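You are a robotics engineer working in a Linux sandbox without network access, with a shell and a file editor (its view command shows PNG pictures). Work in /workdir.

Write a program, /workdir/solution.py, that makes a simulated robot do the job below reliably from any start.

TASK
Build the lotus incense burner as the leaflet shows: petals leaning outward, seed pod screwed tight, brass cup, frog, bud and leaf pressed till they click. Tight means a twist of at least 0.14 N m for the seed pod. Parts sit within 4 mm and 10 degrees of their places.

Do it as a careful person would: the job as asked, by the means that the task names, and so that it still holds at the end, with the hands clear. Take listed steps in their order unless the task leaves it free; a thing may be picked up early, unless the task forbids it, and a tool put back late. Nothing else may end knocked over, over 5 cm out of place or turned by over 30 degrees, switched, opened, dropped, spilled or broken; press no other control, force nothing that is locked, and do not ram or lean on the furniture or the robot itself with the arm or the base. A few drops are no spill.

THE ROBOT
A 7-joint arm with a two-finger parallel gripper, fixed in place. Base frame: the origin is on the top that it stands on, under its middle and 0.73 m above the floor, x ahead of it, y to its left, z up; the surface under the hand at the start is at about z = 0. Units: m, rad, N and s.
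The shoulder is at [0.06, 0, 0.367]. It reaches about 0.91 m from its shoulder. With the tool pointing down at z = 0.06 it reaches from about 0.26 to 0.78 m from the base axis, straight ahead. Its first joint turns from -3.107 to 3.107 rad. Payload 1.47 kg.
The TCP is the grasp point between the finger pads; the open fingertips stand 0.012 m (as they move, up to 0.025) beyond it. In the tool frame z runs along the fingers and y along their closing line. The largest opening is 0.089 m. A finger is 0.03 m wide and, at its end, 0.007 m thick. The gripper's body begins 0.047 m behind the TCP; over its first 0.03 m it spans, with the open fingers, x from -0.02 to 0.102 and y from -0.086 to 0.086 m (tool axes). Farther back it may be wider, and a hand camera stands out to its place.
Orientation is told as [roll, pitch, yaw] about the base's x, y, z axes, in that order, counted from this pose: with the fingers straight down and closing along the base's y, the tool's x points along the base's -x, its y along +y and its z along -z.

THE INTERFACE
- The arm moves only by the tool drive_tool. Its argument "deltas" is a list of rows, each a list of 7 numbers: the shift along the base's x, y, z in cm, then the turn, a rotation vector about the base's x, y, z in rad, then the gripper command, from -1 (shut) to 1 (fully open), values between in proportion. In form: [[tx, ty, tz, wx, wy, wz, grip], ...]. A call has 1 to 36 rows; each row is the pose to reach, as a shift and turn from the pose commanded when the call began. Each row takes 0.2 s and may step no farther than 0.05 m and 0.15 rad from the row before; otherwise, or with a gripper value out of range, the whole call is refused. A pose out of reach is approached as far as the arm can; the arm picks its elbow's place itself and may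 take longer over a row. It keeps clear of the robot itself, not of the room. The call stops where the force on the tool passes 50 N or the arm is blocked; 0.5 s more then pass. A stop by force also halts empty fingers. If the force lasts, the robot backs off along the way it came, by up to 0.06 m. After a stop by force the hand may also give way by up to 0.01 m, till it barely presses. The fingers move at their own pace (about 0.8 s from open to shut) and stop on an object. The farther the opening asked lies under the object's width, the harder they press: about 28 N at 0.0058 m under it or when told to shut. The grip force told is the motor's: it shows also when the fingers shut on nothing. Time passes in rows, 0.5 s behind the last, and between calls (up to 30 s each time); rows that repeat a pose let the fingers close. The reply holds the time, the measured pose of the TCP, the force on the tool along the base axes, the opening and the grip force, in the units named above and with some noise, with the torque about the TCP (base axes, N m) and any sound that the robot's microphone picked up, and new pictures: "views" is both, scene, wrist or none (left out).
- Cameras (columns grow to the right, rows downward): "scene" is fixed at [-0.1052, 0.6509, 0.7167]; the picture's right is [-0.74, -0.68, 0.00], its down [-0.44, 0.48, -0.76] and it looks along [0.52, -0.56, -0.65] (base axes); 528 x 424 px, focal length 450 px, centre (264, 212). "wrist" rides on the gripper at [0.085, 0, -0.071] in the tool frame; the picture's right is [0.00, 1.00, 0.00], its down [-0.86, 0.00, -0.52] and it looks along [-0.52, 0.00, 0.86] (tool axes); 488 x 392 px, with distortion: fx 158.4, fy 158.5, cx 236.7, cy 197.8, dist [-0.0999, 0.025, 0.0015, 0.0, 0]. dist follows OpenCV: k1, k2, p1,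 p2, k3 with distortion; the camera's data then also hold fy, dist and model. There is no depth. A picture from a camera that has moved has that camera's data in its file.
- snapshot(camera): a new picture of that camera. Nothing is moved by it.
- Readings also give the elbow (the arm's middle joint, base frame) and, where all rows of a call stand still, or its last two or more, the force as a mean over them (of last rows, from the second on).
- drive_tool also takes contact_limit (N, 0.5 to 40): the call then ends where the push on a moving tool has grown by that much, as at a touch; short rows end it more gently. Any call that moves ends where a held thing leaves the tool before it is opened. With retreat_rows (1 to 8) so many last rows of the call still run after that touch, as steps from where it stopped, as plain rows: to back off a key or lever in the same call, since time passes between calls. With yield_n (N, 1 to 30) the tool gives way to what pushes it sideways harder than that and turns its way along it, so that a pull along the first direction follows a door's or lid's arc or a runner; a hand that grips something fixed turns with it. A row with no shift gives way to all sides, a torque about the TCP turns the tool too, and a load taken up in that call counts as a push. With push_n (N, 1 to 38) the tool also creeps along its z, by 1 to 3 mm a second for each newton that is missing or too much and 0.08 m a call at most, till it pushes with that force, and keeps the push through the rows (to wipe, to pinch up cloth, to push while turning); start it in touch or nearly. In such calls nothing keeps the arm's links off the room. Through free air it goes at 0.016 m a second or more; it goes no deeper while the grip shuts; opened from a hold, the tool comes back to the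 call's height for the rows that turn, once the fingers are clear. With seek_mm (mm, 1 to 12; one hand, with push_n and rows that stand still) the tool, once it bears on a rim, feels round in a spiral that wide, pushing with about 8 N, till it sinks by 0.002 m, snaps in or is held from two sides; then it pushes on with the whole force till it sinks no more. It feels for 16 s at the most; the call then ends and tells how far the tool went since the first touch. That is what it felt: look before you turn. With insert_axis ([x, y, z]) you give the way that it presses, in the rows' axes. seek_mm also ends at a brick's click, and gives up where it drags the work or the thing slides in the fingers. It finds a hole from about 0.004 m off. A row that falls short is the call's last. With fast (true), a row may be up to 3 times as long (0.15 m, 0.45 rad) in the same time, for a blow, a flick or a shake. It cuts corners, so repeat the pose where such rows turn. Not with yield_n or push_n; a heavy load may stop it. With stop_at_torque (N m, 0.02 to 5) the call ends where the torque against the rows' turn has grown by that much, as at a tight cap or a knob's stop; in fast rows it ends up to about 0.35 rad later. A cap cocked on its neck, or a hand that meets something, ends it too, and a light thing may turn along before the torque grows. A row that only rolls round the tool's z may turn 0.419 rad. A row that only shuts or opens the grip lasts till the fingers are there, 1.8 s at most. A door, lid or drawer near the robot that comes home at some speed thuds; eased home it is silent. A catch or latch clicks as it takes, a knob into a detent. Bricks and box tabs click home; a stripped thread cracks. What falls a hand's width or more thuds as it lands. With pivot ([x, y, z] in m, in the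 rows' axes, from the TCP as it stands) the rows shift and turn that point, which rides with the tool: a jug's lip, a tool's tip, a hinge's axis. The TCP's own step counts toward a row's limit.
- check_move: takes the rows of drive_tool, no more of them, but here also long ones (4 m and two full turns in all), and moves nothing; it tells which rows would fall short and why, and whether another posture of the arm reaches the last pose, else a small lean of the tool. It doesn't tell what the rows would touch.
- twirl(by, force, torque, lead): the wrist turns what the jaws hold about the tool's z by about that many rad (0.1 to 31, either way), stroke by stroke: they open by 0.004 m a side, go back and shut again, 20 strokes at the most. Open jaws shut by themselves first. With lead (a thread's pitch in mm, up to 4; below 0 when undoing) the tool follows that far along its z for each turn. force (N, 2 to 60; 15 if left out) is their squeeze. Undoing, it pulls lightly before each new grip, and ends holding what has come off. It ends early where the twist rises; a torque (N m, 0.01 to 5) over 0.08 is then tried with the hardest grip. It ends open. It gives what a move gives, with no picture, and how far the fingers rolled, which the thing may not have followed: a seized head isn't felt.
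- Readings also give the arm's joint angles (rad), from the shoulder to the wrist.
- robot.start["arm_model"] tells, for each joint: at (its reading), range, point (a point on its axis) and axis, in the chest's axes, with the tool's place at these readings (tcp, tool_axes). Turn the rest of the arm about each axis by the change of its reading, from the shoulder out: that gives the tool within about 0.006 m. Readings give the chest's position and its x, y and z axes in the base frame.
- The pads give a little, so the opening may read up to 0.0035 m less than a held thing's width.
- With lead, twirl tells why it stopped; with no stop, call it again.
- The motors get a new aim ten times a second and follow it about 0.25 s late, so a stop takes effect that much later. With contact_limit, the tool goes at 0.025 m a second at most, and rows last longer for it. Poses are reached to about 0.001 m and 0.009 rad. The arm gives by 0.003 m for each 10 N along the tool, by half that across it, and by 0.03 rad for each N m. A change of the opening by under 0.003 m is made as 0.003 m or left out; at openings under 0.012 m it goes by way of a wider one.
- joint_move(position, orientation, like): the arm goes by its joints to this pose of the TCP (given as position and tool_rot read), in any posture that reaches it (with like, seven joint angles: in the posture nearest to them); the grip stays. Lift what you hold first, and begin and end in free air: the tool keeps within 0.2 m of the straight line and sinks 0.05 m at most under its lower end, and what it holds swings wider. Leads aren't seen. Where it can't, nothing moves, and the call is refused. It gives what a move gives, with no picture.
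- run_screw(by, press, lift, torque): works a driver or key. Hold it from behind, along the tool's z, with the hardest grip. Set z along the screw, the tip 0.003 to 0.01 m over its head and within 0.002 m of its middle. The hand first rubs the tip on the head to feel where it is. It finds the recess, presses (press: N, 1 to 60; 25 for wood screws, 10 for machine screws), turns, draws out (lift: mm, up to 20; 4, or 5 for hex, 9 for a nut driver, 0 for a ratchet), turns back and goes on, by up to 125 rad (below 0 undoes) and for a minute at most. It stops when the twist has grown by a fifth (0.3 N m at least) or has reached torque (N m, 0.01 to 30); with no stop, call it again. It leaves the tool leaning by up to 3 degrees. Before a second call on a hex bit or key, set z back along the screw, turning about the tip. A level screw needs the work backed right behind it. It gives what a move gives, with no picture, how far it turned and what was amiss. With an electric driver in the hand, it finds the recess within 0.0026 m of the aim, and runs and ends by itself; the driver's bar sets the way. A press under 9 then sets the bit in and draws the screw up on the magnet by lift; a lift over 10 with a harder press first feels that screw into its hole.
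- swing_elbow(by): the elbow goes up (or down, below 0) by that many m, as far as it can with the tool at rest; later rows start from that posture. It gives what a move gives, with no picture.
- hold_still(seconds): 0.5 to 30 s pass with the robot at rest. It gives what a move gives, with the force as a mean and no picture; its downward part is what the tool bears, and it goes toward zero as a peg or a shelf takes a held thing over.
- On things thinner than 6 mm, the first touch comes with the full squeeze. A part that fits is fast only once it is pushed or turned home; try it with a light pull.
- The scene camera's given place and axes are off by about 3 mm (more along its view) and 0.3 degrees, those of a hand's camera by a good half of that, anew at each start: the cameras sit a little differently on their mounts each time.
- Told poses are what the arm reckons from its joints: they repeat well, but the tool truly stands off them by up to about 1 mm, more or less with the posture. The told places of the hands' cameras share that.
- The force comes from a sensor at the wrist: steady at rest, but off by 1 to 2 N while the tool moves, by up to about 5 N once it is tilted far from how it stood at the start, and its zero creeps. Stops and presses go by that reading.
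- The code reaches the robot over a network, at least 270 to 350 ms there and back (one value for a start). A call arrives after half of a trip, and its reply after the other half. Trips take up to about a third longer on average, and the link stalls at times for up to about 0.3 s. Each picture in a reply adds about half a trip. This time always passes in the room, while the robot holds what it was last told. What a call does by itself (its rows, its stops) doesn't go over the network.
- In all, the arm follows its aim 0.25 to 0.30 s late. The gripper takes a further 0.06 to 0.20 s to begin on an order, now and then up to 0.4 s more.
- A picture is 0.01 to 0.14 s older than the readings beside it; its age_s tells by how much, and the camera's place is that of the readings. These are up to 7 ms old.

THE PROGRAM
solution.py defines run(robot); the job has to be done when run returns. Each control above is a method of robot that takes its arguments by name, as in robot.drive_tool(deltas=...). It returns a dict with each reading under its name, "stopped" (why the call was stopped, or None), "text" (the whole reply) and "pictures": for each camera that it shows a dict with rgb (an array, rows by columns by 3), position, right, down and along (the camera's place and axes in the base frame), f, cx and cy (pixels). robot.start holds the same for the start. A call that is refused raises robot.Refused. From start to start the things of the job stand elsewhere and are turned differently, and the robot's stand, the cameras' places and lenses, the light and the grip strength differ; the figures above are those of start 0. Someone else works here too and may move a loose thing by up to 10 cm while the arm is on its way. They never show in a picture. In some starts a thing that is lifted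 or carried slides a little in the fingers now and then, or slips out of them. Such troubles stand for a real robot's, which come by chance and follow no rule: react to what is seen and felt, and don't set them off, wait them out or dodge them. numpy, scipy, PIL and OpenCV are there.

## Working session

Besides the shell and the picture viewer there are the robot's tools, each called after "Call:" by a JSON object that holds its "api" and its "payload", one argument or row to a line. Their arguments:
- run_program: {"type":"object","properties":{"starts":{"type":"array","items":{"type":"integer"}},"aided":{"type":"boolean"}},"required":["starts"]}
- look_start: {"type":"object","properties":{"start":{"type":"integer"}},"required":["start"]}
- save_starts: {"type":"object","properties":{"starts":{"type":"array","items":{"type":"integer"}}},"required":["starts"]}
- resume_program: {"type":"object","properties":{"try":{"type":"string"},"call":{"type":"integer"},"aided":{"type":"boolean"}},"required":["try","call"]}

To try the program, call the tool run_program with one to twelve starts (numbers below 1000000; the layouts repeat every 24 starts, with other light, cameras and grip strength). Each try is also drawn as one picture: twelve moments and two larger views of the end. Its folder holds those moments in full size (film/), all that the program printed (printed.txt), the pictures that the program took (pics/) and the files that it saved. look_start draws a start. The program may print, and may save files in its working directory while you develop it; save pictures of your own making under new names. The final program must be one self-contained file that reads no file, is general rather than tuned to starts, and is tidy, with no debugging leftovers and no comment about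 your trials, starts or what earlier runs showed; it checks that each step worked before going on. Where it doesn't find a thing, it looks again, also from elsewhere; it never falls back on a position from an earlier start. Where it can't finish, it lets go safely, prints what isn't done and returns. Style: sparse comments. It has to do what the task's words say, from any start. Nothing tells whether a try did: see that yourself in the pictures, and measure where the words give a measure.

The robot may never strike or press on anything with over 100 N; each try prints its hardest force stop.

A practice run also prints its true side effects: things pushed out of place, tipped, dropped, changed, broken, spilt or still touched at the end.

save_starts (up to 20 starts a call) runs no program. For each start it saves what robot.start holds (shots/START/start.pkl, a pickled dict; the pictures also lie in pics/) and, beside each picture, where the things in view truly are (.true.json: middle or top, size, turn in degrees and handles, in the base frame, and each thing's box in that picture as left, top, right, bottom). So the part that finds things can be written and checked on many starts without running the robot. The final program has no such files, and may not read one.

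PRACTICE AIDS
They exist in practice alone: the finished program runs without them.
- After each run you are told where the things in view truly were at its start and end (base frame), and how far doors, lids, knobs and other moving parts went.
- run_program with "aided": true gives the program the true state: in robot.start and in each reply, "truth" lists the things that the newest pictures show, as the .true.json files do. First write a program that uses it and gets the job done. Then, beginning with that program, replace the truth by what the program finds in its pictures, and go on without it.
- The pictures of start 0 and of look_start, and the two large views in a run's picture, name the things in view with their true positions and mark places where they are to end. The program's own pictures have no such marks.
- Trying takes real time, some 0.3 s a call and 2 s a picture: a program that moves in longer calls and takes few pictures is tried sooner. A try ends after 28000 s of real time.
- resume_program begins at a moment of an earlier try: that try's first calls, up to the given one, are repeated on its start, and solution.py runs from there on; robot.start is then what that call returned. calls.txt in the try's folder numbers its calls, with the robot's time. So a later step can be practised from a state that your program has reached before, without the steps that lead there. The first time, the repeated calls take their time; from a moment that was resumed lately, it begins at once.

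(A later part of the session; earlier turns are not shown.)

```bash
cd /workdir; cat src/75_scout.py src/65_clutter.py; cat dev/trace.py
```

```text
# ---------------------------------------------------------------- looking about

class Scout:
    """Takes the camera about and keeps the world up to date."""

    def __init__(self, hand):
        self.hand, self.lens = hand, Lens()
        self.world, self.clutter = World(hand.chain, self.lens), None

    def picture(self, reply=None):
        reply = reply or self.hand.drive([self.hand.aim], views='wrist')
        return View(reply['pictures']['wrist'], self.lens, self.hand.width)

    def look(self, target, eyes, space):
        return [self.picture()] if self.hand.face(target, eyes, space) else []

    def look_down(self, spot, height, space):
        out = (spot - self.hand.chain.foot) * LEVEL
        eye = self.hand.chain.foot + unit(out) * np.clip(norm(out), 0.28, 0.6) + height * UP
        return self.look(spot, eye, space) or self.look(spot, eye - 0.08 * unit(out) + 0.04 * UP, space)

    def look_round(self, target, space, turn=0.0):
        """Two close views from opposite sides."""
        out = heading(target - self.hand.chain.foot) + turn
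        views = []
        for side in (1, -1):
            for angles, radius, height in (((70, 90, 110), 0.11, 0.22), ((50, 90, 130, 155), 0.11, 0.28)):
                view = self.look(target, target + polar(out + side * np.multiply(angles, DEG), radius, height), space)
                if view:
                    views += view
                    break
        return views

    def sweep(self, spots, height, space):
        """Views down on the spots, which are given as seen from the dish toward the wall."""
        world, foot = self.world, self.hand.chain.foot
        spots = put(shift(world.dish.T[:3, 3]) @ yawed(heading(world.wall[:3, 0])), [(*spot, 0) for spot in spots])
        spots = spots[np.argsort(heading(spots - foot))][::1 if self.hand.q[0] < 0 else -1]
        return [view for spot in spots if 0.2 < norm(spot - foot) < 0.9 for view in self.look_down(spot, height, space)]

    def balance(self, views):
        self.lens.light = table_colour(views)
        for view in views:
            view.cache.clear()

    def survey(self):
        world, foot, space = self.world, self.hand.chain.foot, Space(self.hand.chain)
        views, T = [], None
        for angle in (0, 50, -50, 100, -100, 25, -25):
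            views += self.look_down(foot + polar(angle * DEG, 0.32), 0.42, space)
            if views:
                self.balance(views)
                T = world.find_dish(views, foot, 0.6)
            if T is not None:
                break
        else:
            raise Setback('the dish is nowhere to be seen')
        world.dish = Fixture(DISH, HUB, T)
        for angle, radius in ((40, 0.42), (0, 0.4), (-40, 0.42)):
            views += self.look_down(foot + polar(heading(T[:3, 3] - foot) + angle * DEG, radius), 0.41, space)
        self.balance(views)
        world.calibrate(views)
        world.find_leaflet(views)
        self.clutter = Clutter(world)
        space = self.clutter.space()
        views += self.sweep([(-0.16, 0.24), (-0.16, -0.24), (0.14, 0.3), (0.14, -0.3), (-0.12, 0.48), (-0.12, -0.48),
                             (0.18, 0.5), (0.18, -0.5)], 0.37, space)
        views += self.look_round(T[:3, 3] + 0.04 * UP, space)
        self.balance(views)
        world.calibrate(views)
        world.find_leaflet(views)
        world.racks = world.find_racks(views)
        for kind, count in ((POD, 1), (BUD, 1), (LEAF, 1), (FROG, 1), (PINK_PETAL, 5), (WHITE_PETAL, 5), (CUP, 1),
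                            (CONE, 1)):
            world.discover(kind, views, count)
            for view in views:
                view.cache.clear()
        self.clutter = Clutter(world)
        self.clutter.carve(views)
        return views

    def search_for(self, kind, near=None):
        """Looks for a missing part: about the place where it was lost, then all over, from other places each time."""
        world = self.world
        for attempt in range(-2 if near is not None else 0, 3):
            space = self.clutter.space()
            if attempt < 0:
                views = self.look_round(near * LEVEL + 0.05 * UP, space, attempt + 2)
                views += self.look_down(near * LEVEL, 0.34, space)
                found = views and world.discover(kind, views, 1, near, 0.25)
            else:
                spots = lattice((-0.2, 0.14), (-0.5, -0.28, 0, 0.28, 0.5)) + world.random.uniform(-0.07, 0.07, (10, 2))
                views = self.sweep(spots, world.random.uniform(0.3, 0.38), space)
                found = views and world.discover(kind, views, 1)
            if found:
                self.clutter.carve(views)
                return
        raise Setback(f'the {kind.name} is nowhere to be seen')

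    def find_again(self, fixture):
        world = self.world
        views = self.look_round(fixture.T[:3, 3] + 0.08 * UP, self.clutter.space(), world.random.uniform(-0.4, 0.4))
        if self.see_fixture(fixture, views, True) > 0.6:
            return
        if fixture is world.dish:
            T = world.find_dish(views, fixture.T[:3, 3], 0.2)
        else:
            T = next((rack.T for rack in world.find_racks(views) if rack.shape is fixture.shape), None)
        if T is not None:
            world.move_fixture(fixture, T)
            self.see_fixture(fixture, views, True)

    def see_fixture(self, fixture, views, wide=False):
        """Locates the dish or a rack anew; tells how well it fits, or 0.5 where too little of it shows."""
        flat = shift(fixture.T[:3, 3] * LEVEL) @ yawed(heading(fixture.T[:3, 0]))
        for slide, spin, reaches in ((4 * MM, 0.03, (5, 3, 2, 1.5)), (1 * MM, 0.006, (2.5, 2, 1.5)))[not wide:]:
            T, visible, support = fit(fixture.edges, flat, spread(flat, slide, 0.7 * MM, 0.002, spin), views, reaches,
                                      self.world.covers(), slack=(0.02 if len(views) == 1 else 0.25) * MM)
            if visible > 25:
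                break
        if support > 0.35 and visible > 4:
            self.world.move_fixture(fixture, T)
        return support if visible > 25 else 0.5

    def update(self, part, views):
        """Finds a loose part anew in the views; if it isn't about where it was, the world forgets it."""
        world = self.world
        seen = world.refine(part.kind, part.T, spread(part.T, 3 * MM, 1 * MM, 0.05, 0.15), views, (3, 3, 2, 1.5), part)
        if seen.merit < 0.8:
            seen = world.search(part.kind, part.heart, views, 3 * MM, part.T, part)
        site, part.is_slotted = world.slot_of(seen) or part.left_at, False
        if site:
            placed = self.measure(seen, site, views, part)
            if placed.merit > seen.merit - 0.06:
                seen, part.is_slotted = placed, not part.kind.spins
        if seen.merit < 0.5 and seen.support < 0.62:
            world.parts.remove(part)
            world.discover(part.kind, views, 1, part.heart, 0.16)
            return False
        part.T, part.merit, part.site = seen.T, seen.merit, None
        return True

    def inspect(self, part):
        """Looks closely at a part and its neighbours; returns the views."""
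        world, place = self.world, part.heart
        views = self.look_round(place, self.clutter.space(), 0.5 * (part.troubles - 1))
        if not views:
            raise Setback(f'no view of the {part.kind.name}')
        site = world.slot_of(part) or part.left_at
        if site:
            self.see_fixture(site.fixture, views, True)
        if not self.update(part, views):
            raise Setback(f'the {part.kind.name} is not where it was')
        for other in world.loose():
            if other is not part and norm(other.heart - place) < 0.1 and len(nearest_views(views, other.heart, 2)) > 1:
                self.update(other, views)
        self.clutter.carve(views)
        return views

    def measure(self, seen, site, views, but):
        """The part as the views show it, if it is taken to stand at the site with its heart as seen."""
        T = site.T @ shift(0, 0, np.clip((inv(site.T) @ seen.T)[2, 3], 0, site.depth))
        if seen.kind in (BUD, LEAF):
            T = T @ pose(np.cross(UP, unit(put(inv(T), seen.heart))))
        doubt = spread(T, 0.8 * MM, 2 * MM, *((0.07, 0.1) if seen.kind.spins else (0.03, 0.012)))
        return self.world.refine(seen.kind, T, doubt, views, (4, 3, 2, 1.5), but)
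class Clutter:
    """Room that the pictures have not shown to be empty, as a grid of cells over the top."""
    STEP = 8 * MM

    def __init__(self, world):
        self.world = world
        side, heights = np.arange(-0.72, 0.72, self.STEP), np.arange(0.006, 0.165, self.STEP)
        cells = lattice(side, side, heights) + world.dish.T[:3, 3] * LEVEL
        self.shape, self.cells = (len(side), len(side), len(heights)), cells.astype('f4')
        self.beyond = world.outside(cells[::len(heights)]).reshape(len(side), -1) > 0.01
        self.unknown = np.flatnonzero(world.in_reach(cells))
        self.votes = np.zeros(len(self.unknown), int)
        self.points = np.zeros((0, 3))

    def clear_pixels(self, view):
        world = self.world
        clear = view.paint(TOP, 0.7) > 0.45
        for fixture in [world.dish, *world.racks]:
            clear |= (drawn(view, [(fixture.shape, fixture.T)]) > 0) & (view.paint(fixture.shape.paints[0], 0.7) > 0.3)
        known = world.covers() + [(HUB, world.dish.T), (LEAFLET, world.leaflet), (PLATE, np.eye(4))]
        clear |= cv2.dilate(drawn(view, known), np.ones((5, 5), 'u1')) > 0
        clear = cv2.morphologyEx(clear.astype('u1'), cv2.MORPH_OPEN, np.ones((3, 3), 'u1'))
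        return cv2.morphologyEx(clear, cv2.MORPH_CLOSE, np.ones((7, 7), 'u1')) > 0

    def carve(self, views):
        """One clear view empties a cell among the things of the job; beyond them the views vote."""
        for view in views:
            cells, eye = self.cells[self.unknown], view.T[:3, 3]
            at, behind = view.pixels(cells), cover_masks(view, self.world.covers(), eye - UP, 9) + 0.07
            seen = view.shows(cells, at) & (norm(cells - eye, axis=1) < view.read(behind, at))
            furniture = cv2.morphologyEx((view.paint(TEAK, 0.7) > 0.4).astype('u1'), cv2.MORPH_OPEN, np.ones((19, 19)))
            clear = view.read(self.clear_pixels(view), at) | (view.read(furniture, at) > 0) & (cells[:, 2] > 0.04)
            weight = np.where(self.beyond.ravel()[self.unknown // self.shape[2]], 3, 20)
            votes = np.minimum(self.votes + seen * np.where(clear, -weight, 1), 8)
            self.unknown, self.votes = self.unknown[votes > -5], votes[votes > -5]
            view.cache.clear()
        solid = np.zeros(self.shape, bool)
        solid.flat[self.unknown[self.votes >= 0]] = True
        labels = ndimage.label(solid, np.ones((3, 3, 3)))[0]
        standing = np.intersect1d(labels[..., :4], np.flatnonzero(np.bincount(labels.ravel()) > 5))
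        solid &= np.isin(labels, standing)
        solid[self.beyond & solid[..., 3:6].all(-1), :15] = True
        self.points = self.cells[(solid & ~ndimage.binary_erosion(solid)).ravel()].astype(float)

    def space(self, but=None):
        """Everything that stands about but that part."""
        world = self.world
        board = put(world.lens.board, lattice([-0.002], np.arange(-0.21, 0.211, 0.007), np.arange(0, 0.302, 0.007)))
        base = put(world.leaflet, lattice(np.arange(0, 0.19, 0.01), (-0.2, 0.2), [0.01]))
        wall = put(world.wall, lattice([0], np.arange(-0.9, 0.9, 0.02), np.arange(0, 0.9, 0.02)))
        things = world.covers(but) + [(fixture.shape, fixture.T) for fixture in [world.dish, *world.racks]]
        return Space(world.chain, [put(T, shape.points) for shape, T in things], [self.points, board, base, wall],
                     world.ground, world.snags)


def _trace():
    import traceback,resource
    n=[0]; LOG=open('log.txt','w'); OBS={}
    def log(*a): print(*a,file=LOG,flush=True)
    globals()['log']=log
    def wrap(cls,name,after=None,before=None,say=False):
        f=getattr(cls,name)
        def g(self,*a,**k):
            if before: before(self,*a,**k)
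            try: r=f(self,*a,**k)
            except Setback as e:
                if say: log(f'! #{n[0]-1} c{calls[0]}',name,e)
                raise
            if after: after(self,r,*a,**k)
            return r
        setattr(cls,name,g)
    pic0=Scout.picture; calls=[0]
    def pic(self,reply=None):
        reply=reply or self.hand.drive([self.hand.aim],views='wrist'); v=pic0(self,reply); v.n=n[0]; W=self.world
        keep(reply,f'{n[0]:03d}',light=self.lens.light,corr=self.lens.correction); n[0]+=1; return v
    Scout.picture=pic
    def state(S,tag):
        W=S.world; pickle.dump(dict(light=S.lens.light,corr=S.lens.correction,dish=W.dish.T,racks=[(r.shape is PINK_RACK,r.T) for r in W.racks],leaflet=W.leaflet,wall=W.wall,q=S.hand.q,snags=W.snags,haunts=W.haunts,
            parts=[(p.kind.name,p.T,W.is_built_in(p) and p.site.seat) for p in W.parts],clutter=S.clutter.points.astype('f2')),open(f'{tag}.state','wb'))
    def I(v,k=1000): return ','.join(f'{x*k:.0f}' for x in v)
    def F(v,k=1000): return ','.join(f'{x*k:.1f}' for x in v)
    def desc(T): return f'{I(T[:3,3])} t{tilt_of(T)/DEG:.0f} y{heading(T[:3,0])/DEG:.0f}'
    wrap(Scout,'survey',lambda S,r:(keep(S.hand.robot.start,'start'),state(S,'survey'),log('survey',S.hand.reply['t'],len(S.world.racks),' '.join(p.kind.name[:2]+f'{p.merit*100:.0f}/{tilt_of(p.T)/DEG:.0f}' for p in S.world.parts))))
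    wrap(Scout,'inspect',lambda S,r,p:(state(S,f'{n[0]:03d}'),log(f'#{n[0]} c{calls[0]} t{S.hand.reply["t"]:.0f} {p.kind.name} {desc(p.T)} m{p.merit:.2f} v{len(r)}')))
    wrap(Scout,'update',lambda S,r,p,v:r or log(f'! #{n[0]-1} forgot {p.kind.name} {desc(p.T)}'))
    wrap(Scout,'search_for',lambda S,r,k,near=None:log(f'  found #{n[0]-1}',desc(S.world.parts[-1].T),f'm{S.world.parts[-1].merit:.2f}'),say=True)
    def planned(P,r,*a):
        if r is None: log('! no plan',f'{time.process_time()-P.t0:.0f}s'); return
        L=inv(r.site.T)@r.leave[0]
        log(f'  {"re"*bool(a)}plan {r.cost:.1f}','dish' if r.site.fixture is P.world.dish else 'rack' if r.site.fixture else 'spot',desc(r.site.T),'lean',r.take and f'{180-tilt_of(r.take[0])/DEG:.0f}',f'{180-tilt_of(r.leave[0])/DEG:.0f} pad',I(put(inv(L),r.grips.hold)),'tab'*int(r.grips.hold[2]<0),'out' if L[0,0]>0 else 'in',f'{time.process_time()-P.t0:.0f}s')
    for nm in('plan','replan'): wrap(Planner,nm,planned,lambda P,*a:setattr(P,'t0',time.process_time()))
    wrap(Planner,'drag',lambda P,r:log('! drag',r and I(r[2])))
    wrap(Worker,'confirm',lambda K,r,p,h,v,*a:log(f'  confirm #{v[-1].n}',F(r[:3,3])) if norm(r[:3,3])>.001 else 0)
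    wrap(Worker,'pick',lambda K,r,p,pl,v:log(f'  held #{n[0]-1} w{K.hand.width*1000:.1f} s{K.ss:.2f}',F(put(K.held.in_tool,pl.grips.hold)),I(rotvec(K.held.in_tool@inv(K.was)),1/DEG)),lambda K,p,pl,v:setattr(K,'was',inv(pl.take[0])@p.T))
    def observed(K,r,site,*a,**k):
        p=K.held.part; R=inv(site.T)@p.T; low=(0,0,0) if p.kind.spins else (0,0,-TAB)
        OBS[n[0]-1]=(p.kind.name,p.T,site.T); pickle.dump(OBS,open('obs.pkl','wb'))
        log(f'   #{n[0]-1} h{r[2,3]*1000:.1f}',F(put(R,low)[:2]),'r',F(rotvec(R)[:2 if p.kind.round else 3],1/DEG),f's{K.ss*100:.0f} f{K.fs*100:.0f}/{K.fv:.0f} F',I(K.hand.force,1),f'L{K.lim}' if K.hand.reply['stopped'] else '')
    wrap(Worker,'observe',observed); wrap(Worker,'push',before=lambda K,s,f,force,stir=0:setattr(Worker,'lim',force))
    fit0=fit; last=[0]
    def fit1(shape,*a,**k):
        r=fit0(shape,*a,**k); last[0]=r
        if shape in(HUB,PINK_RACK,WHITE_RACK): Worker.fs,Worker.fv=r[2],r[1]
        else: Worker.ss=r[2]
        return r
    globals()['fit']=fit1; Worker.fv=Worker.fs=Worker.ss=Worker.lim=0
    def seated(S,r,p,site,v,but):
        R=inv(site.T)@r.T; log(f'  seated #{n[0]-1} s{r.support:.2f} m{r.merit:.2f}/{p.merit:.2f}',F(R[:3,3]),'r',F(rotvec(R),1/DEG))
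    wrap(Scout,'measure',seated)
    def ticked(J,r,st,p,site): log(f'TICK {p.kind.name} #{n[0]-1} c{calls[0]} t{J.hand.reply["t"]:.0f}')
    wrap(Job,'tick',ticked)
    def reached(K,T,P,v,*a):
        R=inv(P.step.sites[0].T)@P.part.T; log(f'  down #{n[0]-1} lean {180-tilt_of(T)/DEG:.0f} part',F(R[:3,3]),'r',F(rotvec(R),1/DEG))
    wrap(Worker,'reach_down',reached); wrap(Worker,'is_tight',lambda K,r,w:log('  tight',r,K.hand.reply['torque'],K.hand.force,calls[0]-K.c0),lambda K,w:setattr(K,'c0',calls[0]))
    def driven(H,r,path,**k):
        if H.opening==0 and H.width<.002 and k.get('contact_limit') and r['stopped']: log('    press',k['contact_limit'],F(H.at[:3,3]-fingertip(0)*UP),'F',I(H.force,1))
    wrap(Hand,'drive',driven)
    def noted(H,r,reply):
        calls[0]+=1
        x=[l[:130] for l in extra(reply) if l and not l.startswith(('stopped in row','mean force','picture','wrist','scene','pics','age','strokes'))]
        if x and H.__dict__.get('aim') is not None: log('    ',*x)
    wrap(Hand,'note',noted); wrap(Hand,'can_move',lambda *a:calls.__setitem__(0,calls[0]+1))
    wrap(Hand,'grow_route',lambda H,r,*a:log('  grow',r and len(r),a[-1]))
    call0=Hand.call
    def call(H,control,**k):
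        try: return call0(H,control,**k)
        except Setback as e:
            if 'like' in k: log('  refused',I(H.at[:3,3]),'>',I(k['position']),'q',I(k['like'],100))
            raise
    Hand.call=call
    wrap(Worker,'draw_out',lambda K,r,p,f:calls[0]-K.c0>2 and log('  rocked',calls[0]-K.c0),lambda K,*a:setattr(K,'c0',calls[0]))
    for nm in('advance','recover'): wrap(Job,nm,say=True)
    def limit(J,step):
        if J.hand.reply['t']>4300: step.patience=-1
    wrap(Job,'advance',before=limit)
    b0=Job.build
    def build(J):
        try: b0(J); log('DONE')
        except Setback: raise
        except Exception: log('! '+traceback.format_exc()); print(traceback.format_exc()[-300:])
        finally: log('end',J.hand.reply['t'],f'cpu {time.process_time():.0f} mem {resource.getrusage(0).ru_maxrss//1024}'); J.scout.clutter and state(J.scout,'end')
    Job.build=build
    globals()['print']=lambda *a,**k:__import__('builtins').print(*a,**k) if k or not ': ' in str(a[0]) or 'Not' in str(a[0]) or 'Error' in str(a[0]) else None
_trace()
```

```bash
cd /workdir; cat src/60_world.py; cat src/25_parts.py; cat dev/env.py dev/l.sh dev/why.py
```

```text
# ---------------------------------------------------------------- what stands where

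class Fixture:
    """The dish or a rack; edges is the shape by which it is located."""

    def __init__(self, shape, edges, T):
        self.shape, self.edges, self.T = shape, edges, T


class Site:
    """A part's seat in a fixture, at a depth below the opening."""

    def __init__(self, fixture, seat, depth):
        self.fixture, self.seat, self.depth = fixture, seat, depth

    @property
    def T(self):
        return self.fixture.T @ self.seat if self.fixture else self.seat


class Part:
    def __init__(self, kind, T, merit, support, visible=0.0):
        self.kind, self.T, self.merit, self.support, self.visible = kind, T, merit, support, visible
        self.site, self.left_at, self.troubles, self.is_slotted = None, None, 0, False

    @property
    def heart(self):
        return put(self.T, self.kind.heart)


class World:
    def __init__(self, chain, lens):
        self.chain, self.lens = chain, lens
        self.random = np.random.default_rng(1)
        self.racks, self.parts, self.snags, self.haunts = [], [], [], []
        self.dish = self.leaflet = self.wall = None

    def peaks(self, views, paint, size, heights, centre, span, step, known=()):
        """Places where a patch of that paint may be, the likeliest first."""
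        side = np.arange(-span, span + step / 2, step)
        points = lattice(side, side, heights) + centre * LEVEL
        score, free = np.zeros(len(points)), self.in_reach(points)
        score[free] = votes(views, paint, points[free], size, known)
        score = score.reshape(len(side), len(side), -1)
        best = score.max(-1)
        top = (best == ndimage.maximum_filter(best, max(int(0.6 * size / step), 3))) & (best > 0.04)
        places = points.reshape(score.shape + (3,))[(*np.nonzero(top), score.argmax(-1)[top])]
        return places[np.argsort(-best[top])]

    def ground(self, points):
        height = np.zeros(points.shape[:-1])
        for rack in self.racks:
            local = np.abs(put(inv(rack.T), points))
            height[(local[..., 0] < 0.1065) & (local[..., 1] < 0.1115)] = RACK_TOP
        if self.dish is not None:
            local = put(inv(self.dish.T), points)[..., :2] / MM
            radius = norm(local, axis=-1)
            height = np.where(radius < 120, np.interp(radius, (58, 100, 114), (10, 11, 15)) * MM, height)
            for at, radius, z in (((0, 0), 57, 27), ((0, 0), 35, 41), (GREEN_SOCKET, 10, 25), (PINK_SOCKET, 10, 25)):
                height[norm(local - at, axis=-1) < radius] = z * MM
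        return height

    def find_patch(self, views, paint, place, border):
        """The level pose near the place at which the border has that paint just inside it but not outside."""
        inner, outer = (border + by * unit(border * LEVEL) for by in (-0.012, 0.012))

        def merit(poses, _):
            return sum(sign * v.read(v.paint(paint, 1.5), v.pixels(put(poses, points))).mean(1)
                       for v in views for sign, points in ((1, inner), (-1, outer)))

        T = shift((place + self.random.normal(0, 0.035, (600, 3))) * LEVEL) @ yawed(np.arange(600.0))
        return climb(merit, T, (0, 0, 0), [(s * MM * LEVEL, s * 0.01 * UP) for s in (12, 8, 5, 3, 2, 1)],
                     self.random, 6)[0]

    def find_dish(self, views, centre, span):
        best = None
        covers = self.covers(seated=False)
        for place in self.peaks(views, GLAZE, 0.2, [0.012], centre, span, 0.015)[:4]:
            near = nearest_views(views, place, 3)
            if not near:
                continue
            T = self.find_patch(near, GLAZE, place, polar(np.arange(0, 6.28, 0.2), 0.119, 0.013))
            turned = T @ yawed(np.arange(0, 360, 1.0) * DEG)
            score = sum(v.read(v.paint(paint, 1.5), v.pixels(put(turned, [(*np.multiply(at, MM), 0.023)])))[:, 0]
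                        for v in near for paint, at in ((GREEN, GREEN_SOCKET), (PINK, PINK_SOCKET)))
            T = turned[ndimage.gaussian_filter1d(score, 3, mode='wrap').argmax()]
            T, _, support = fit(HUB, T, spread(T, 4 * MM, 0.3 * MM, 0.002, 0.04), near, (4, 3, 2, 2),
                                covers + self.seated_at(T), slack=2 * MM)
            if support > 0.35 and score.max() > 0.4 and (best is None or support > best[0]):
                best = support, T

    def calibrate(self, views):
        """Finds the camera's true seat on the hand, together with the dish."""
        centre = self.dish.T[:3, 3]
        views = [v for v in nearest_views(views, centre, 12) if unit(v.T[:3, 3] - centre)[2] > 0.6]
        for slack, reaches in ((2 * MM, (5, 4, 3, 2)), (0.25 * MM, (4, 3, 2, 2, 1.5, 1.5))):
            self.dish.T = fit(HUB, self.dish.T, spread(self.dish.T, 4 * MM, 0.3 * MM, 0.002, 0.03), views, reaches,
                              slack=slack, calibrate=slack < MM)[0]

    def find_racks(self, views):
        found = []
        for place in self.peaks(views, WOOD, 0.2, [RACK_TOP], self.dish.T[:3, 3], 0.45, 0.015)[:3]:
            near = nearest_views(views, place, 4)
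            if not near or any(norm(place - rack.T[:3, 3]) < 0.15 for rack in found):
                continue
            rough, options = self.find_patch(near, WOOD, place, PINK_RACK.meshes[0][-2]), []
            for shape, slots in ((PINK_RACK, PINK_SLOTS), (WHITE_RACK, WHITE_SLOTS)):
                for T in rough @ yawed(np.arange(4) * np.pi / 2):
                    T, _, support = fit(shape, T, spread(T, 0.01, 0.3 * MM, 0.002, 0.1), near, (6, 4, 2))
                    middles = put(T, slots[:, :3, 3])
                    dark = np.mean([np.clip(-v.read(v.tones(), v.pixels(middles))[:, 2], 0, 1) for v in near])
                    options.append((support + 0.3 * dark, support, Fixture(shape, shape, T)))
            _, support, rack = max(options, key=lambda option: option[0])
            if support > 0.35 and np.divide(*likeness(rack.shape, rack.T[None], near, 0))[0] > 0.3:
                found.append(rack)
        return found

    def move_fixture(self, fixture, T):
        fixture.T = T
        for part in self.parts:
            if part.site:
                part.T = part.site.T

    def find_line(self, views, inner, outer, poses, turn):
        """The pose at which the inner points are most clearly brighter than the outer ones."""
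        def merit(poses, stage):
            score = 0
            for view in views:
                level = view.kept('level', lambda: np.log(cv2.blur(view.rgb.mean(-1), (3, 3)) + 10))
                a, b = view.pixels(put(poses, inner)), view.pixels(put(poses, outer))
                step = np.clip(view.read(level, a) - view.read(level, b), -0.3, 0.45)
                plain = view.read(view.paint(TOP), b) + 0.3
                score += (step * plain * ~view.read(view.hand_mask(), a) * ~view.read(view.hand_mask(), b)).mean(1)
            return score
        steps = [(s * MM * LEVEL, s * turn * UP) for s in (12, 10, 8, 6, 4, 3, 2, 1)]
        return climb(merit, poses, (0, 0, 0), steps, self.random, 10)[0]

    def find_leaflet(self, views):
        """The leaflet's board, which faces the dish, and the wall behind it."""
        self.lens.board = None
        count, across, up = 4000, np.linspace(-0.2, 0.2, 15), np.linspace(0.01, 0.13, 5)
        away = heading(self.dish.T[:3, 3] - self.chain.foot) + self.random.uniform(-1.3, 1.3, count)
        places = self.random.uniform((0.13, -0.12, 0), (0.36, 0.12, 0), (count, 3))
        poses = shift(self.dish.T[:3, 3]) @ yawed(away) @ pose(at=places)
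        sides = lattice([0], (-1, 1), up)
        board = pitched(28.5 * DEG)
        inner = put(board, np.vstack([lattice([0], across, [0.007]), sides * (1, 0.203, 1)]))
        outer = np.vstack([lattice([-0.012], across, [0]), put(board, sides * (1, 0.222, 1))])
        T = self.find_line(views, inner, outer, poses, 0.005)
        self.leaflet = fit(LEAFLET, T, spread(T, 0.01, 0.5 * MM, 0.003, 0.04), nearest_views(views, T[:3, 3], 6),
                           (6, 4, 3, 2))[0]
        self.lens.board = self.leaflet @ pitched(28.5 * DEG)
        along = np.r_[-0.5:-0.24:0.03, 0.26:0.5:0.03]
        poses = self.leaflet @ shift(self.random.uniform((0.15, 0, 0), (0.26, 0, 0), (300, 3)))
        poses = poses @ yawed(self.random.uniform(-0.08, 0.08, 300))
        self.wall = self.find_line(views, lattice([0], along, [0.012]), lattice([-0.01], along, [0]), poses, 0.002)

    def slots(self, kind):
        """The slots or holes of the racks that take that kind of part."""
        sites = []
        for rack in self.racks:
            petal, seats, hole = RACK_PLACES[rack.shape]
            if kind is petal:
                sites += [Site(rack, seat @ yawed(turn), TAB) for seat in seats for turn in (0, np.pi)]
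            elif kind in (BUD, LEAF):
                sites.append(Site(rack, shift(np.multiply((*hole, 3), MM)), kind.stem))
        return sites

    def slot_of(self, petal):
        gaps = ((site, *gap(site.T, petal.T)) for site in self.slots(petal.kind) if not petal.kind.spins)
        return next((site for site, far, turn in gaps if far < 5 * MM and turn < 0.3), None)

    def seated_at(self, dish):
        return [(p.kind.shape, dish @ p.site.seat) for p in self.parts if self.is_built_in(p)]

    def is_built_in(self, part):
        return part.site is not None and part.site.fixture is self.dish

    def loose(self, kind=None):
        return [part for part in self.parts if kind in (None, part.kind) and not self.is_built_in(part)]

    def covers(self, but=None, seated=True):
        return [(p.kind.shape, p.T) for p in self.parts if p is not but and (seated or not self.is_built_in(p))]

    def search(self, kind, place, views, wide=4 * MM, guess=None, but=None):
        """The part of that kind about that place that fits the views best, at rest or in any pose."""
        shape, count, random = kind.shape, 500, self.random
        hull = thinned(shape.hull, 6 * MM)
        scale = shape.size * views[0].focal[0] / norm(place - views[0].T[:3, 3])

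        def merit(poses, stage):
            lowest = put(poses, hull)[..., 2].min(1)
            blur = round(0.06 * scale + 0.5) if stage < 0.4 else 0.7
            return likeness(shape, poses, views, blur, self.ground)[0] + 8 * np.minimum(lowest + 1.5 * MM, 0)

        def alike(A, B):
            points = [(0, 0, 0), 2 * shape.centre] if kind.round else hull
            return norm(put(A, points) - put(B, points), axis=1).mean() < 0.12 * shape.size

        def best(poses, free, most, handicap):
            steps = [(s * (0.3 * MM + 0.015 * shape.size) * (1 if free else LEVEL), s * 0.04 * (1 if free else UP))
                     for s in (5, 5, 4, 3, 3, 2, 2, 1.5, 1)[::1 if free else 2]]
            tried = []
            for T in climb(merit, poses, kind.heart, steps, random, 24 if free else 6):
                if len(tried) < most and not any(alike(T, other) for other in tried):
                    tried.append(T)
                    doubt = spread(T, 3 * MM, *((3 * MM, 0.15) if free else (0.4 * MM, 0.025)), 0.15)
                    found.append(self.refine(kind, T, doubt, views, (3, 3, 2, 1.5), but))
                    found[-1].merit -= handicap

        found, turns = [], yawed(random.uniform(0, 2 * np.pi, count))
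        places = place + random.normal(0, wide, (count, 3))
        for rank, T in enumerate(kind.rests(self.ground(place[None])[0])):
            if abs(put(T, kind.heart)[2] - place[2]) < 0.02 + 3 * wide:
                best(shift(places[:150] * LEVEL) @ turns[:150] @ T, False, 1 if kind.round else 2, 0.04 * min(rank, kind.spins))
        tilts = pose(random.normal(0, (0.3, 1.0, 0), (count, 3)) + (0, 0.5 * kind.lies.max(), 0))
        best(shift(places) @ turns @ tilts @ shift(-kind.heart), True, 4, 0.1 if kind.spins else 0.02)
        if guess is not None:
            found.append(self.refine(kind, guess, spread(guess, 3 * MM, 1 * MM, 0.05, 0.15), views, (3, 3, 2, 1.5), but))
        return max(found, key=lambda part: part.merit + (0 if guess is None else 0.04 * part.T[:3, 2] @ guess[:3, 2]))

    def refine(self, kind, T, doubt, views, reaches, but=None):
        def ground(points):
            height = self.ground(points)
            for other in self.parts:
                if self.is_built_in(other) and (other.kind, kind) in ((POD, CUP), (CUP, CONE)):
                    top = other.T[2, 3] + other.kind.shape.hull[:, 2].max()
                    height[norm((points - other.T[:3, 3]) * LEVEL, axis=-1) < 0.012] = top
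            return height

        shape, covers = kind.shape, self.covers(but)
        T, visible, support = fit(shape, T, doubt, views, reaches, covers, ground)
        score, total = likeness(shape, T[None], views, 0, ground)
        merit = support + np.clip(score[0] / total[0], -0.5, 1) - np.mean([halo(shape, T, v, covers) for v in views])
        points = put(T, shape.hull)
        buried = np.mean(points[:, 2] < self.ground(points) - 3 * MM) * (tilt_of(T) > 0.35 or not kind.stem)
        return Part(kind, T, merit / 2 + 40 * min(points[:, 2].min() + 2 * MM, 0) - 0.5 * buried, support, visible)

    def in_reach(self, points):
        free = norm(points - self.chain.foot, axis=-1) < 0.82
        free &= (np.abs(points[..., :2] - (0, 0.04)) > (0.14, 0.175)).any(-1)
        if self.wall is not None:
            x, y, z = put(inv(self.leaflet), points).T
            free &= (put(inv(self.wall), points)[..., 0] < 0) & ~((x > 0.55 * z) & (np.abs(y) < 0.21))
        return free

    def outside(self, points):
        """How far the points lie outside the part of the top on which the things of the job stand."""
        corners = [put(fixture.T, fixture.shape.hull) for fixture in [self.dish, *self.racks]]
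        planes = ConvexHull(np.vstack(corners + self.haunts)[:, :2]).equations
        return (points[..., :2] @ planes[:, :2].T + planes[:, 2]).max(-1)

    def discover(self, kind, views, wanted, centre=None, span=0.62):
        """Adds parts of that kind that the views show, till there are enough good ones."""
        size = 2 * norm(np.ptp(kind.shape.meshes[0].reshape(-1, 3), axis=0)) / 3
        heights = [0.008, 0.02, 0.034, 0.048] + [0.075, 0.09, 0.105] * (kind in (BUD, LEAF))
        centre, tried, doubtful, good = self.dish.T[:3, 3] if centre is None else centre, [], [], []
        for _ in range(3):
            known, before = self.covers() + [(HUB, self.dish.T)], len(good)
            places = self.peaks(views, kind.shape.paints[0], size, heights, centre, span, max(size / 6, 4 * MM), known)
            for place in places[:wanted + 6]:
                near = nearest_views(views, place, 3)
                if not near or any(norm(place - other) < 0.008 for other in tried):
                    continue
                tried.append(place)
                part = self.search(kind, place, near, 0.12 * size + 2 * MM)
                least = 0.35 if self.outside(part.heart) < 0.11 else 0.72 if kind is CUP else 0.5
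                if part.merit > max(least, 0.6) and self.is_new(part):
                    good.append(part)
                    self.parts.append(part)
                    self.haunts.append(part.heart)
                elif part.merit > least:
                    doubtful.append(part)
                if len(good) == wanted:
                    return good
            if len(good) == before:
                break
        for part in sorted(doubtful, key=lambda part: -part.merit):
            if len(good) < wanted and self.is_new(part):
                good.append(part)
                self.parts.append(part)
        return good

    def is_new(self, part):
        return all(norm(part.heart - other.heart) > 0.014 for other in self.parts)


# ---------------------------------------------------------------- the parts

TOP, WOOD, GLAZE, KHAKI, WHITE, PINK, PALE, BRASS, LIME, MOSS, GREEN, BROWN, TEAK = range(13)
# Hue and its tolerance in degrees, range of saturation, range of brightness; all against the table top.
PAINTS = {TOP: (0, 90, 0, 0.05, -0.5, 0.25), WOOD: (-63, 5, 0.17, 0.33, -0.5, 0.5),
          GLAZE: (-157, 9, 0.2, 0.6, -0.7, 0.5), KHAKI: (-80, 3, 0.17, 0.45, -0.7, 0.6),
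          WHITE: (90, 90, 0, 0.12, 0.36, 2), PINK: (23, 14, 0.2, 0.9, -0.8, 2), PALE: (40, 55, 0.08, 0.7, -0.5, 2),
          BRASS: (-72, 8, 0.42, 2, -1.7, 1), LIME: (-95, 4, 0.35, 2, -0.9, 0.8),
          MOSS: (-113, 6, 0.22, 0.5, -0.9, 0.5), GREEN: (-122, 6, 0.45, 1.2, -0.9, 0.6),
          BROWN: (-23, 10, 0.11, 0.36, -2, -0.4), TEAK: (-48, 14, 0.08, 0.45, -1.2, 0.3)}
RACK_TOP = 20 * MM
TAB = 13 * MM
PINK_SEATS = yawed((180 + 72 * np.arange(5)) * DEG) @ shift(25.5 * MM, 0, 41 * MM)
WHITE_SEATS = yawed(72 * np.arange(5) * DEG) @ shift(46 * MM, 0, 27 * MM)
GREEN_SOCKET, PINK_SOCKET, PEG = (76.05, 55.25), (76.05, -55.25), (-88, 0)


def ring_marks(at, radius, z, count):
    outward = polar(np.arange(count) * 2 * np.pi / count)
    return list(np.stack([(outward * radius + (*at, z)) * MM, -outward], 1))


def slot_marks(seats, width):
    edge = [((s * 3, u * width, 0), (-s, 0, 0)) for s in (1, -1) for u in np.linspace(-0.33, 0.33, 5)]
    edge += [((u, s * width / 2, 0), (0, -s, 0)) for s in (1, -1) for u in (-0.8, 0.8)]
    return [(put(T, np.multiply(at, MM)), T[:3, :3] @ out) for T in seats for at, out in edge]


def socket(at):
    return lathe([(11.5, 13), (9.8, 24.5), (9.3, 25), (0, 25)], 24, at=at)


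HUB = Shape((lathe([(57.1, 14), (57.1, 25.5), (56.6, 26.5), (55.6, 27), (35, 27), (35, 39.5), (34.5, 40.5),
                    (33.5, 41), (3.8, 41), (3.8, 55), (0, 55)], 96), KHAKI),
            (socket(GREEN_SOCKET), GREEN), (socket(PINK_SOCKET), PINK),
            (lathe([(2.9, 10), (2.9, 20), (0, 20)], 12, at=PEG), BRASS),
            marks=slot_marks(PINK_SEATS, 12) + slot_marks(WHITE_SEATS, 16)
            + ring_marks(GREEN_SOCKET, 3.8, 25, 8) + ring_marks(PINK_SOCKET, 3.8, 25, 8), lowest=16.5 * MM)
DISH = Shape((lathe([(116, 0), (120, 14), (114, 15), (100, 11), (58, 10)], 120, 4), GLAZE),
             *zip(HUB.meshes, HUB.paints))
PINK_SLOTS = pose(at=np.array([(-75, -68, 20), (-75, 0, 20), (-75, 68, 20), (-5, -34, 20), (-5, 34, 20)]) * MM)
WHITE_SLOTS = pose(at=np.array([(-75, -74, 20), (-75, 0, 20), (-75, 74, 20), (0, -37, 20), (0, 37, 20)]) * MM)
PINK_HOLE, WHITE_HOLE = (75, -50), (80, 70)
PINK_RACK, WHITE_RACK = (Shape((slab(210, 220, 0, 20, (70, 70, 4)), WOOD), lowest=15 * MM,
                               marks=slot_marks(slots, width) + ring_marks(hole, 3.8, 20, 8))
                         for slots, width, hole in ((PINK_SLOTS, 12, PINK_HOLE), (WHITE_SLOTS, 16, WHITE_HOLE)))
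PLATE = Shape((slab(280, 350, 0, 100) + (0, 0.04, 0), TOP))
LEAFLET = Shape((put(pitched(28.5 * DEG), slab(3, 420, 0, 301, (1, 50, 40))), WHITE))


class Kind:
    """A sort of part. Its z points up in the finished burner.

    holds are (x, z, width across y) of the places to grip it: the first to fit it, the second only to turn it over.
    lies are the tilts at which it rests; stem is how deep it stands in a rack.
    """

    def __init__(self, name, shape, holds, lies, stem=0.0, spins=True, round=True):
        self.name, self.shape, self.spins, self.round = name, shape, spins, round and spins
        self.holds = [(np.array([x, 0, z]) * MM, width * MM) for x, z, width in holds]
        self.hold, self.stem, self.lies = self.holds[0][0], stem * MM, np.multiply(lies, DEG)
        self.heart = shape.meshes[0].reshape(-1, 3).mean(0)

    def resting(self, tilt, height=0.0):
        """Its pose at that tilt on a flat top, with the heart over the origin."""
        T = pitched(tilt) @ shift(-self.heart)
        return shift(0, 0, height - put(T, self.shape.hull)[:, 2].min()) @ T

    def rests(self, height):
        """Its poses at rest at that height, the commonest first; a stem or tab may stand in a hole."""
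        standing = [self.resting(0, height - self.stem)] if self.stem and height else []
        return standing + [self.resting(tilt, height) for tilt in self.lies]


PINK_PETAL = Kind('pink petal', Shape(
    (blade(22.5, (-1.6, 53.1), (-0.3, 0.9, 2.5, 3.7, 3.4, 1.5, -0.4, -1.7), (5.7, 9.7, 14.6, 17.4, 15, 9.3, 4.4, 1.2),
           (0.4, 1.4, 3.5, 4.9, 3.4, 1.1, 0.2, 0), (4.9, 4.8, 4.7, 4.5, 4.2, 3.9, 3.6, 1.7)), PINK),
    (slab(5.7, 11.75, -13, 0.4), KHAKI), tint=(PALE, -5, 22)),
    [(6.8, 19, 34), (0, -8.5, 11.7)], (69, -113), 12.4, spins=False)
WHITE_PETAL = Kind('white petal', Shape(
    (blade(39, (-2.1, 58.4), (0.1, 1.5, 3.8, 6.1, 6.5, 4.7, 2.3, 0.5), (7.2, 12.3, 18.2, 22.8, 21.8, 14.2, 6.7, 1.5),
           (0.5, 1.9, 4.8, 7.9, 6.2, 1.7, 0.2, 0), (4.9, 4.9, 4.8, 4.7, 4.5, 4.3, 4.2, 2.1)), WHITE),
    (slab(5.8, 15.7, -13, 0.5), KHAKI), tint=(PALE, 40, 50)),
    [(15.5, 21.3, 45.5), (0, -8.5, 15.7)], (51.5, -128), 12.4, spins=False)
POD = Kind('seed pod', Shape(
    (lathe([(0, 0), (10.4, 0), (11.6, 13), (18.6, 27.3), (18.6, 41.1), (18.1, 41.8), (9.2, 41.8), (9.2, 28), (0, 28)],
           40), LIME), marks=ring_marks((0, 0), 9.2, 41.8, 16)), [(0, 35, 37), (0, 7, 22.5)], (0, 73, 180))
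CUP = Kind('brass cup', Shape(
    (lathe([(0, 0), (7.6, 0), (8, 0.6), (8.4, 16.5), (9.1, 17.5), (9.1, 18.6), (8.8, 19), (7, 19), (7, 11.5),
            (0, 11.5)], step=1.5), BRASS),
    marks=ring_marks((0, 0), 7, 19, 14)), [(0, 15, 18), (0, 4, 17.5)], (0, 90, 180))
CONE = Kind('incense cone', Shape(
    (lathe([(0, 0), (6.2, 0), (5.9, 18.6), (3.3, 26.9), (1, 33.5), (0, 34)], 24, 1.5), BROWN)), [(0, 16, 12)], (0, 90))
FROG = Kind('frog', Shape(
    (lathe([(0, 0), (15.8, 0), (16.9, 1.8), (16.9, 10.8), (15.4, 12.4), (0, 12.7)], 40), MOSS),
    (egg((-1.7, 0, 24.1), (13, 7, 5.2), -18), MOSS), (egg((6.1, 0, 29.7), (7.8, 3.4, 3), -9), MOSS),
    *[(egg((x, side * y, z), radii, pitch), MOSS) for side in (1, -1) for x, y, z, radii, pitch in
      ((7.4, 3.7, 32.3, 0.9, 0), (-6.9, 9.9, 20.8, (6.7, 0.8, 0.8), -55), (6.1, 7.3, 19.7, (1.7, 1.9, 7), -13))]),
    [(0, 8.3, 33.8)], (0, 100, -100), round=False)
BUD = Kind('bud', Shape(
    (lathe([(0, 87.5), (7.7, 88.2), (11.9, 92.8), (13.1, 99.5), (12, 105.9), (8.8, 114.1), (1.4, 123), (0, 123.2)]),
     PINK), (lathe([(0, 0), (2.3, 0), (3, 87.5)], 16, 2.5), BRASS)), [(0, 99, 26), (0, 55, 5.6)], (84,), 17)
LEAF = Kind('leaf', Shape(
    (lathe([(0, 74.6), (3.7, 74.6), (22.4, 79.6), (26.9, 83), (27.2, 88), (26.5, 91), (0, 90)], 48), GREEN),
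    (lathe([(0, 0), (2.7, 0), (3.1, 9), (3.7, 74.6)], 16, 2.5), BRASS)),
    [(0, 86, 54), (0, 45, 6.8)], (74, 180), 17)


RACK_PLACES = {PINK_RACK: (PINK_PETAL, PINK_SLOTS, PINK_HOLE), WHITE_RACK: (WHITE_PETAL, WHITE_SLOTS, WHITE_HOLE)}

import glob,os,sys
os.chdir('/workdir')
exec(compile(''.join(open(f).read() for f in sorted(glob.glob('src/*.py')))+open('dev/dbg.py').read(),'src','exec'))
def grid(ims,c):
    ims=list(ims)
    while len(ims)%c: ims.append(np.zeros_like(ims[0]))
    return np.vstack([np.hstack(ims[i:i+c]) for i in range(0,len(ims),c)])
def show(ims,c,name='a'): cv2.imwrite(f'view/{name}.png',grid(ims,c)[:,:,::-1])
RUNS=sorted(glob.glob('runs/01[23]_start*'))
def dataset(d):
    lens=Lens(); recs=[load(f) for f in sorted(glob.glob(d+'/[0-9]*.rec'))]
    V=[View(r['pictures']['wrist'],lens,r['grip_width']) for r in recs]
    sv=[v for v,r in zip(V,recs) if 'target' not in r]; lens.light=table_colour(sv)
    near={}
    for v,r in zip(V,recs):
        if 'target' in r: near.setdefault((r['target']['name'],tuple(r['target']['centre'])),(r['target'],[]))[1].append(v)
    return lens,sv,list(near.values()),pickle.load(open(d+'/truth.pkl','rb'))
def truth_poses(t):
    K=KINDS[t['name']]; c=np.array(t['centre']); S=K.shape
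    if 'petal' in t['name']: Rs=[yawed(t['yaw']*DEG)@pitched(t['tilt']*DEG)] if t['tilt']<100 else [yawed((t['yaw']+a)*DEG)@pitched(-t['tilt']*DEG) for a in range(0,360,10)]
    elif K is FROG: Rs=[yawed((t['yaw']-90)*DEG)]
    else: Rs=[yawed(a*DEG)@pitched(t['tilt']*DEG) for a in (range(0,360,10) if t['tilt']>10 else [0])]
    return K,[shift(c)@R@shift(-S.centre) for R in Rs]
BYNAME={K.name:K for K in KINDS.values()}
def heightmap(W,pts,k=400):
    im=np.zeros((int(.9*k),int(1.5*k),3),'u1'); F=inv(shift(W.dish.T[:3,3])@yawed(heading(W.wall[:3,0])))
    def px(p): q=put(F,p); return np.c_[(.75-q[:,1])*k,(.45-q[:,0])*k].astype(int)
    pts=pts[np.argsort(pts[:,2])]
    cols=cv2.applyColorMap(np.clip(pts[:,2:]/.17*255,0,255).astype('u1'),cv2.COLORMAP_JET)[:,0,::-1]
    for p,c in zip(px(pts),cols): cv2.circle(im,tuple(map(int,p)),2,tuple(map(int,c)),-1)
    for sh,T in W.covers()+[(f.shape,f.T) for f in [W.dish,*W.racks]]+[(LEAFLET,W.leaflet),(PLATE,np.eye(4))]:
        cv2.polylines(im,[cv2.convexHull(px(put(T,sh.hull)).astype('i4'))],True,(255,255,255))
    cv2.circle(im,tuple(map(int,px(W.chain.foot[None])[0])),int(.066*k),(255,0,255))
    return im
def state(d,tag='survey'):
    s=pickle.load(open(f'{d}/{tag}.state','rb')); lens=Lens(); lens.light,lens.correction=s['light'],s['corr']
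    W=World(Chain(load(d+'/start.rec')),lens); W.dish=Fixture(DISH,HUB,s['dish']); W.leaflet,W.wall=s['leaflet'],s['wall']; lens.board=W.leaflet@pitched(28.5*DEG)
    W.racks=[Fixture(*[PINK_RACK if p else WHITE_RACK]*2,T) for p,T in s['racks']]
    for n,T,seat in s['parts']:
        p=Part(BYNAME[n],T,.8,.8); W.parts.append(p)
        if seat is not False: p.site=Site(W.dish,seat,0)
    W.haunts=s.get('haunts') or [p.heart for p in W.parts if p.kind is not CUP]
    K=Clutter(W); K.points=s['clutter'].astype(float); W.q=s['q']
    return W,K
def view(d,n,lens):
    r=load(f'{d}/{int(n):03d}.rec'); v=View(r['pictures']['wrist'],lens,r['grip_width']); v.r=r
    v.tool=frame(Rotation.from_euler('xyz',r['tool_rot']).as_matrix()@TOOL_DOWN,r['position']); return v
def surveyed(d):
    """World, survey views and true hearts of any run with a survey"""
    if os.path.exists(d+'/survey.state'):
        W,K=state(d); n=int(sorted(glob.glob(d+'/[0-9]*.state')+['z/015.x'])[0].split('/')[-1][:3])-2
        return W,[view(d,i,W.lens) for i in range(n)],{p.kind:p.heart for p in W.parts[::-1]}
    lens,V,near,truth=dataset(d); w=pickle.load(open(d+'/world.pkl','rb')); lens.correction=w[4]
    W=World(Chain(load(d+'/start.rec')),lens); W.dish=Fixture(DISH,HUB,w[0]); W.leaflet,W.wall=w[2],w[3]; lens.board=W.leaflet@pitched(28.5*DEG)
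    W.racks=[Fixture(*[PINK_RACK if put(inv(W.leaflet),T[:3,3])[1]<0 else WHITE_RACK]*2,T) for T in w[1]]
    W.parts=[Part(BYNAME[x[0]],x[1],.8,.8) for x in w[5]]
    W.haunts=[p.heart for p in W.parts if p.kind is not CUP]
    return W,V,{KINDS[t['name']]:np.array(t['centre']) for t in truth if t['name'] in KINDS}
#!/bin/bash
# l.sh 019/31 [from-pattern] [lines]: log without the observation lines
awk '!/^   #/ && !/fingers rolled: 9/' runs/${1/\//_start}/log.txt | awk -v p="${2:-.}" '$0~p{f=1} f' | head -${3:-70} | cut -c1-${W:-120}
exec(open('dev/env.py').read())
# why.py RUN/START tag x y : why a part has no grip
d='runs/'+sys.argv[1].replace('/','_start'); W,K=state(d,sys.argv[2]); at=np.array(sys.argv[3:5],float)*MM
p=min(W.parts,key=lambda p:norm(p.T[:2,3]-at)); st=Step(W.dish,0,*[r for r in STEPS if r[0] is p.kind][0]); P=Planner(K,st,p,W.q)
print(p.kind.name,p.T[:3,3]*1000,tilt_of(p.T)/DEG,heading(p.T[:3,0])/DEG,'from axis',norm(p.heart-W.chain.foot),heading(p.heart-W.chain.foot)/DEG)
for G in st.grips:
  for T in [p.T]+[levelled(p.kind,p.T)]*int(.1<abs(p.T[2,1]) and not p.kind.spins and G is st.grips[0]):
    poses=squared_up(p.kind,T)@G.turns; i=np.flatnonzero(G.fits.any(1)&(poses[:,2,2]<-.2))
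    room,floor=P.space.hand_room(poses[i],G.offsets,G.taking); a=(floor>-.5*MM)&G.fits[i]; b=a&(room>.9*MM)
    o=P.taking(G,T); print('turns',len(i),'floor',a.any(1).sum(),'room',b.any(1).sum(),'arm',o.open.any(1).sum(),'min',o.costs.min().round(1),'leans',np.unique(np.round(180-tilt_of(poses[i][b.any(1)])/DEG))[:12])
t0=time.time(); pl=P.plan(); print('plan',pl and (round(pl.cost,1),pl.site.fixture is W.dish,pl.site.fixture is None,pl.grips.hold),time.time()-t0); dr=P.drag(); print('drag',dr and (dr[2],180-tilt_of(dr[0])/DEG))
im=heightmap(W,K.points,700); F=inv(shift(W.dish.T[:3,3])@yawed(heading(W.wall[:3,0]))); c=put(F,p.heart); cv2.circle(im,(int((.75-c[1])*700),int((.45-c[0])*700)),30,(255,0,0)); show([im],1,os.environ.get('O','a'))
```

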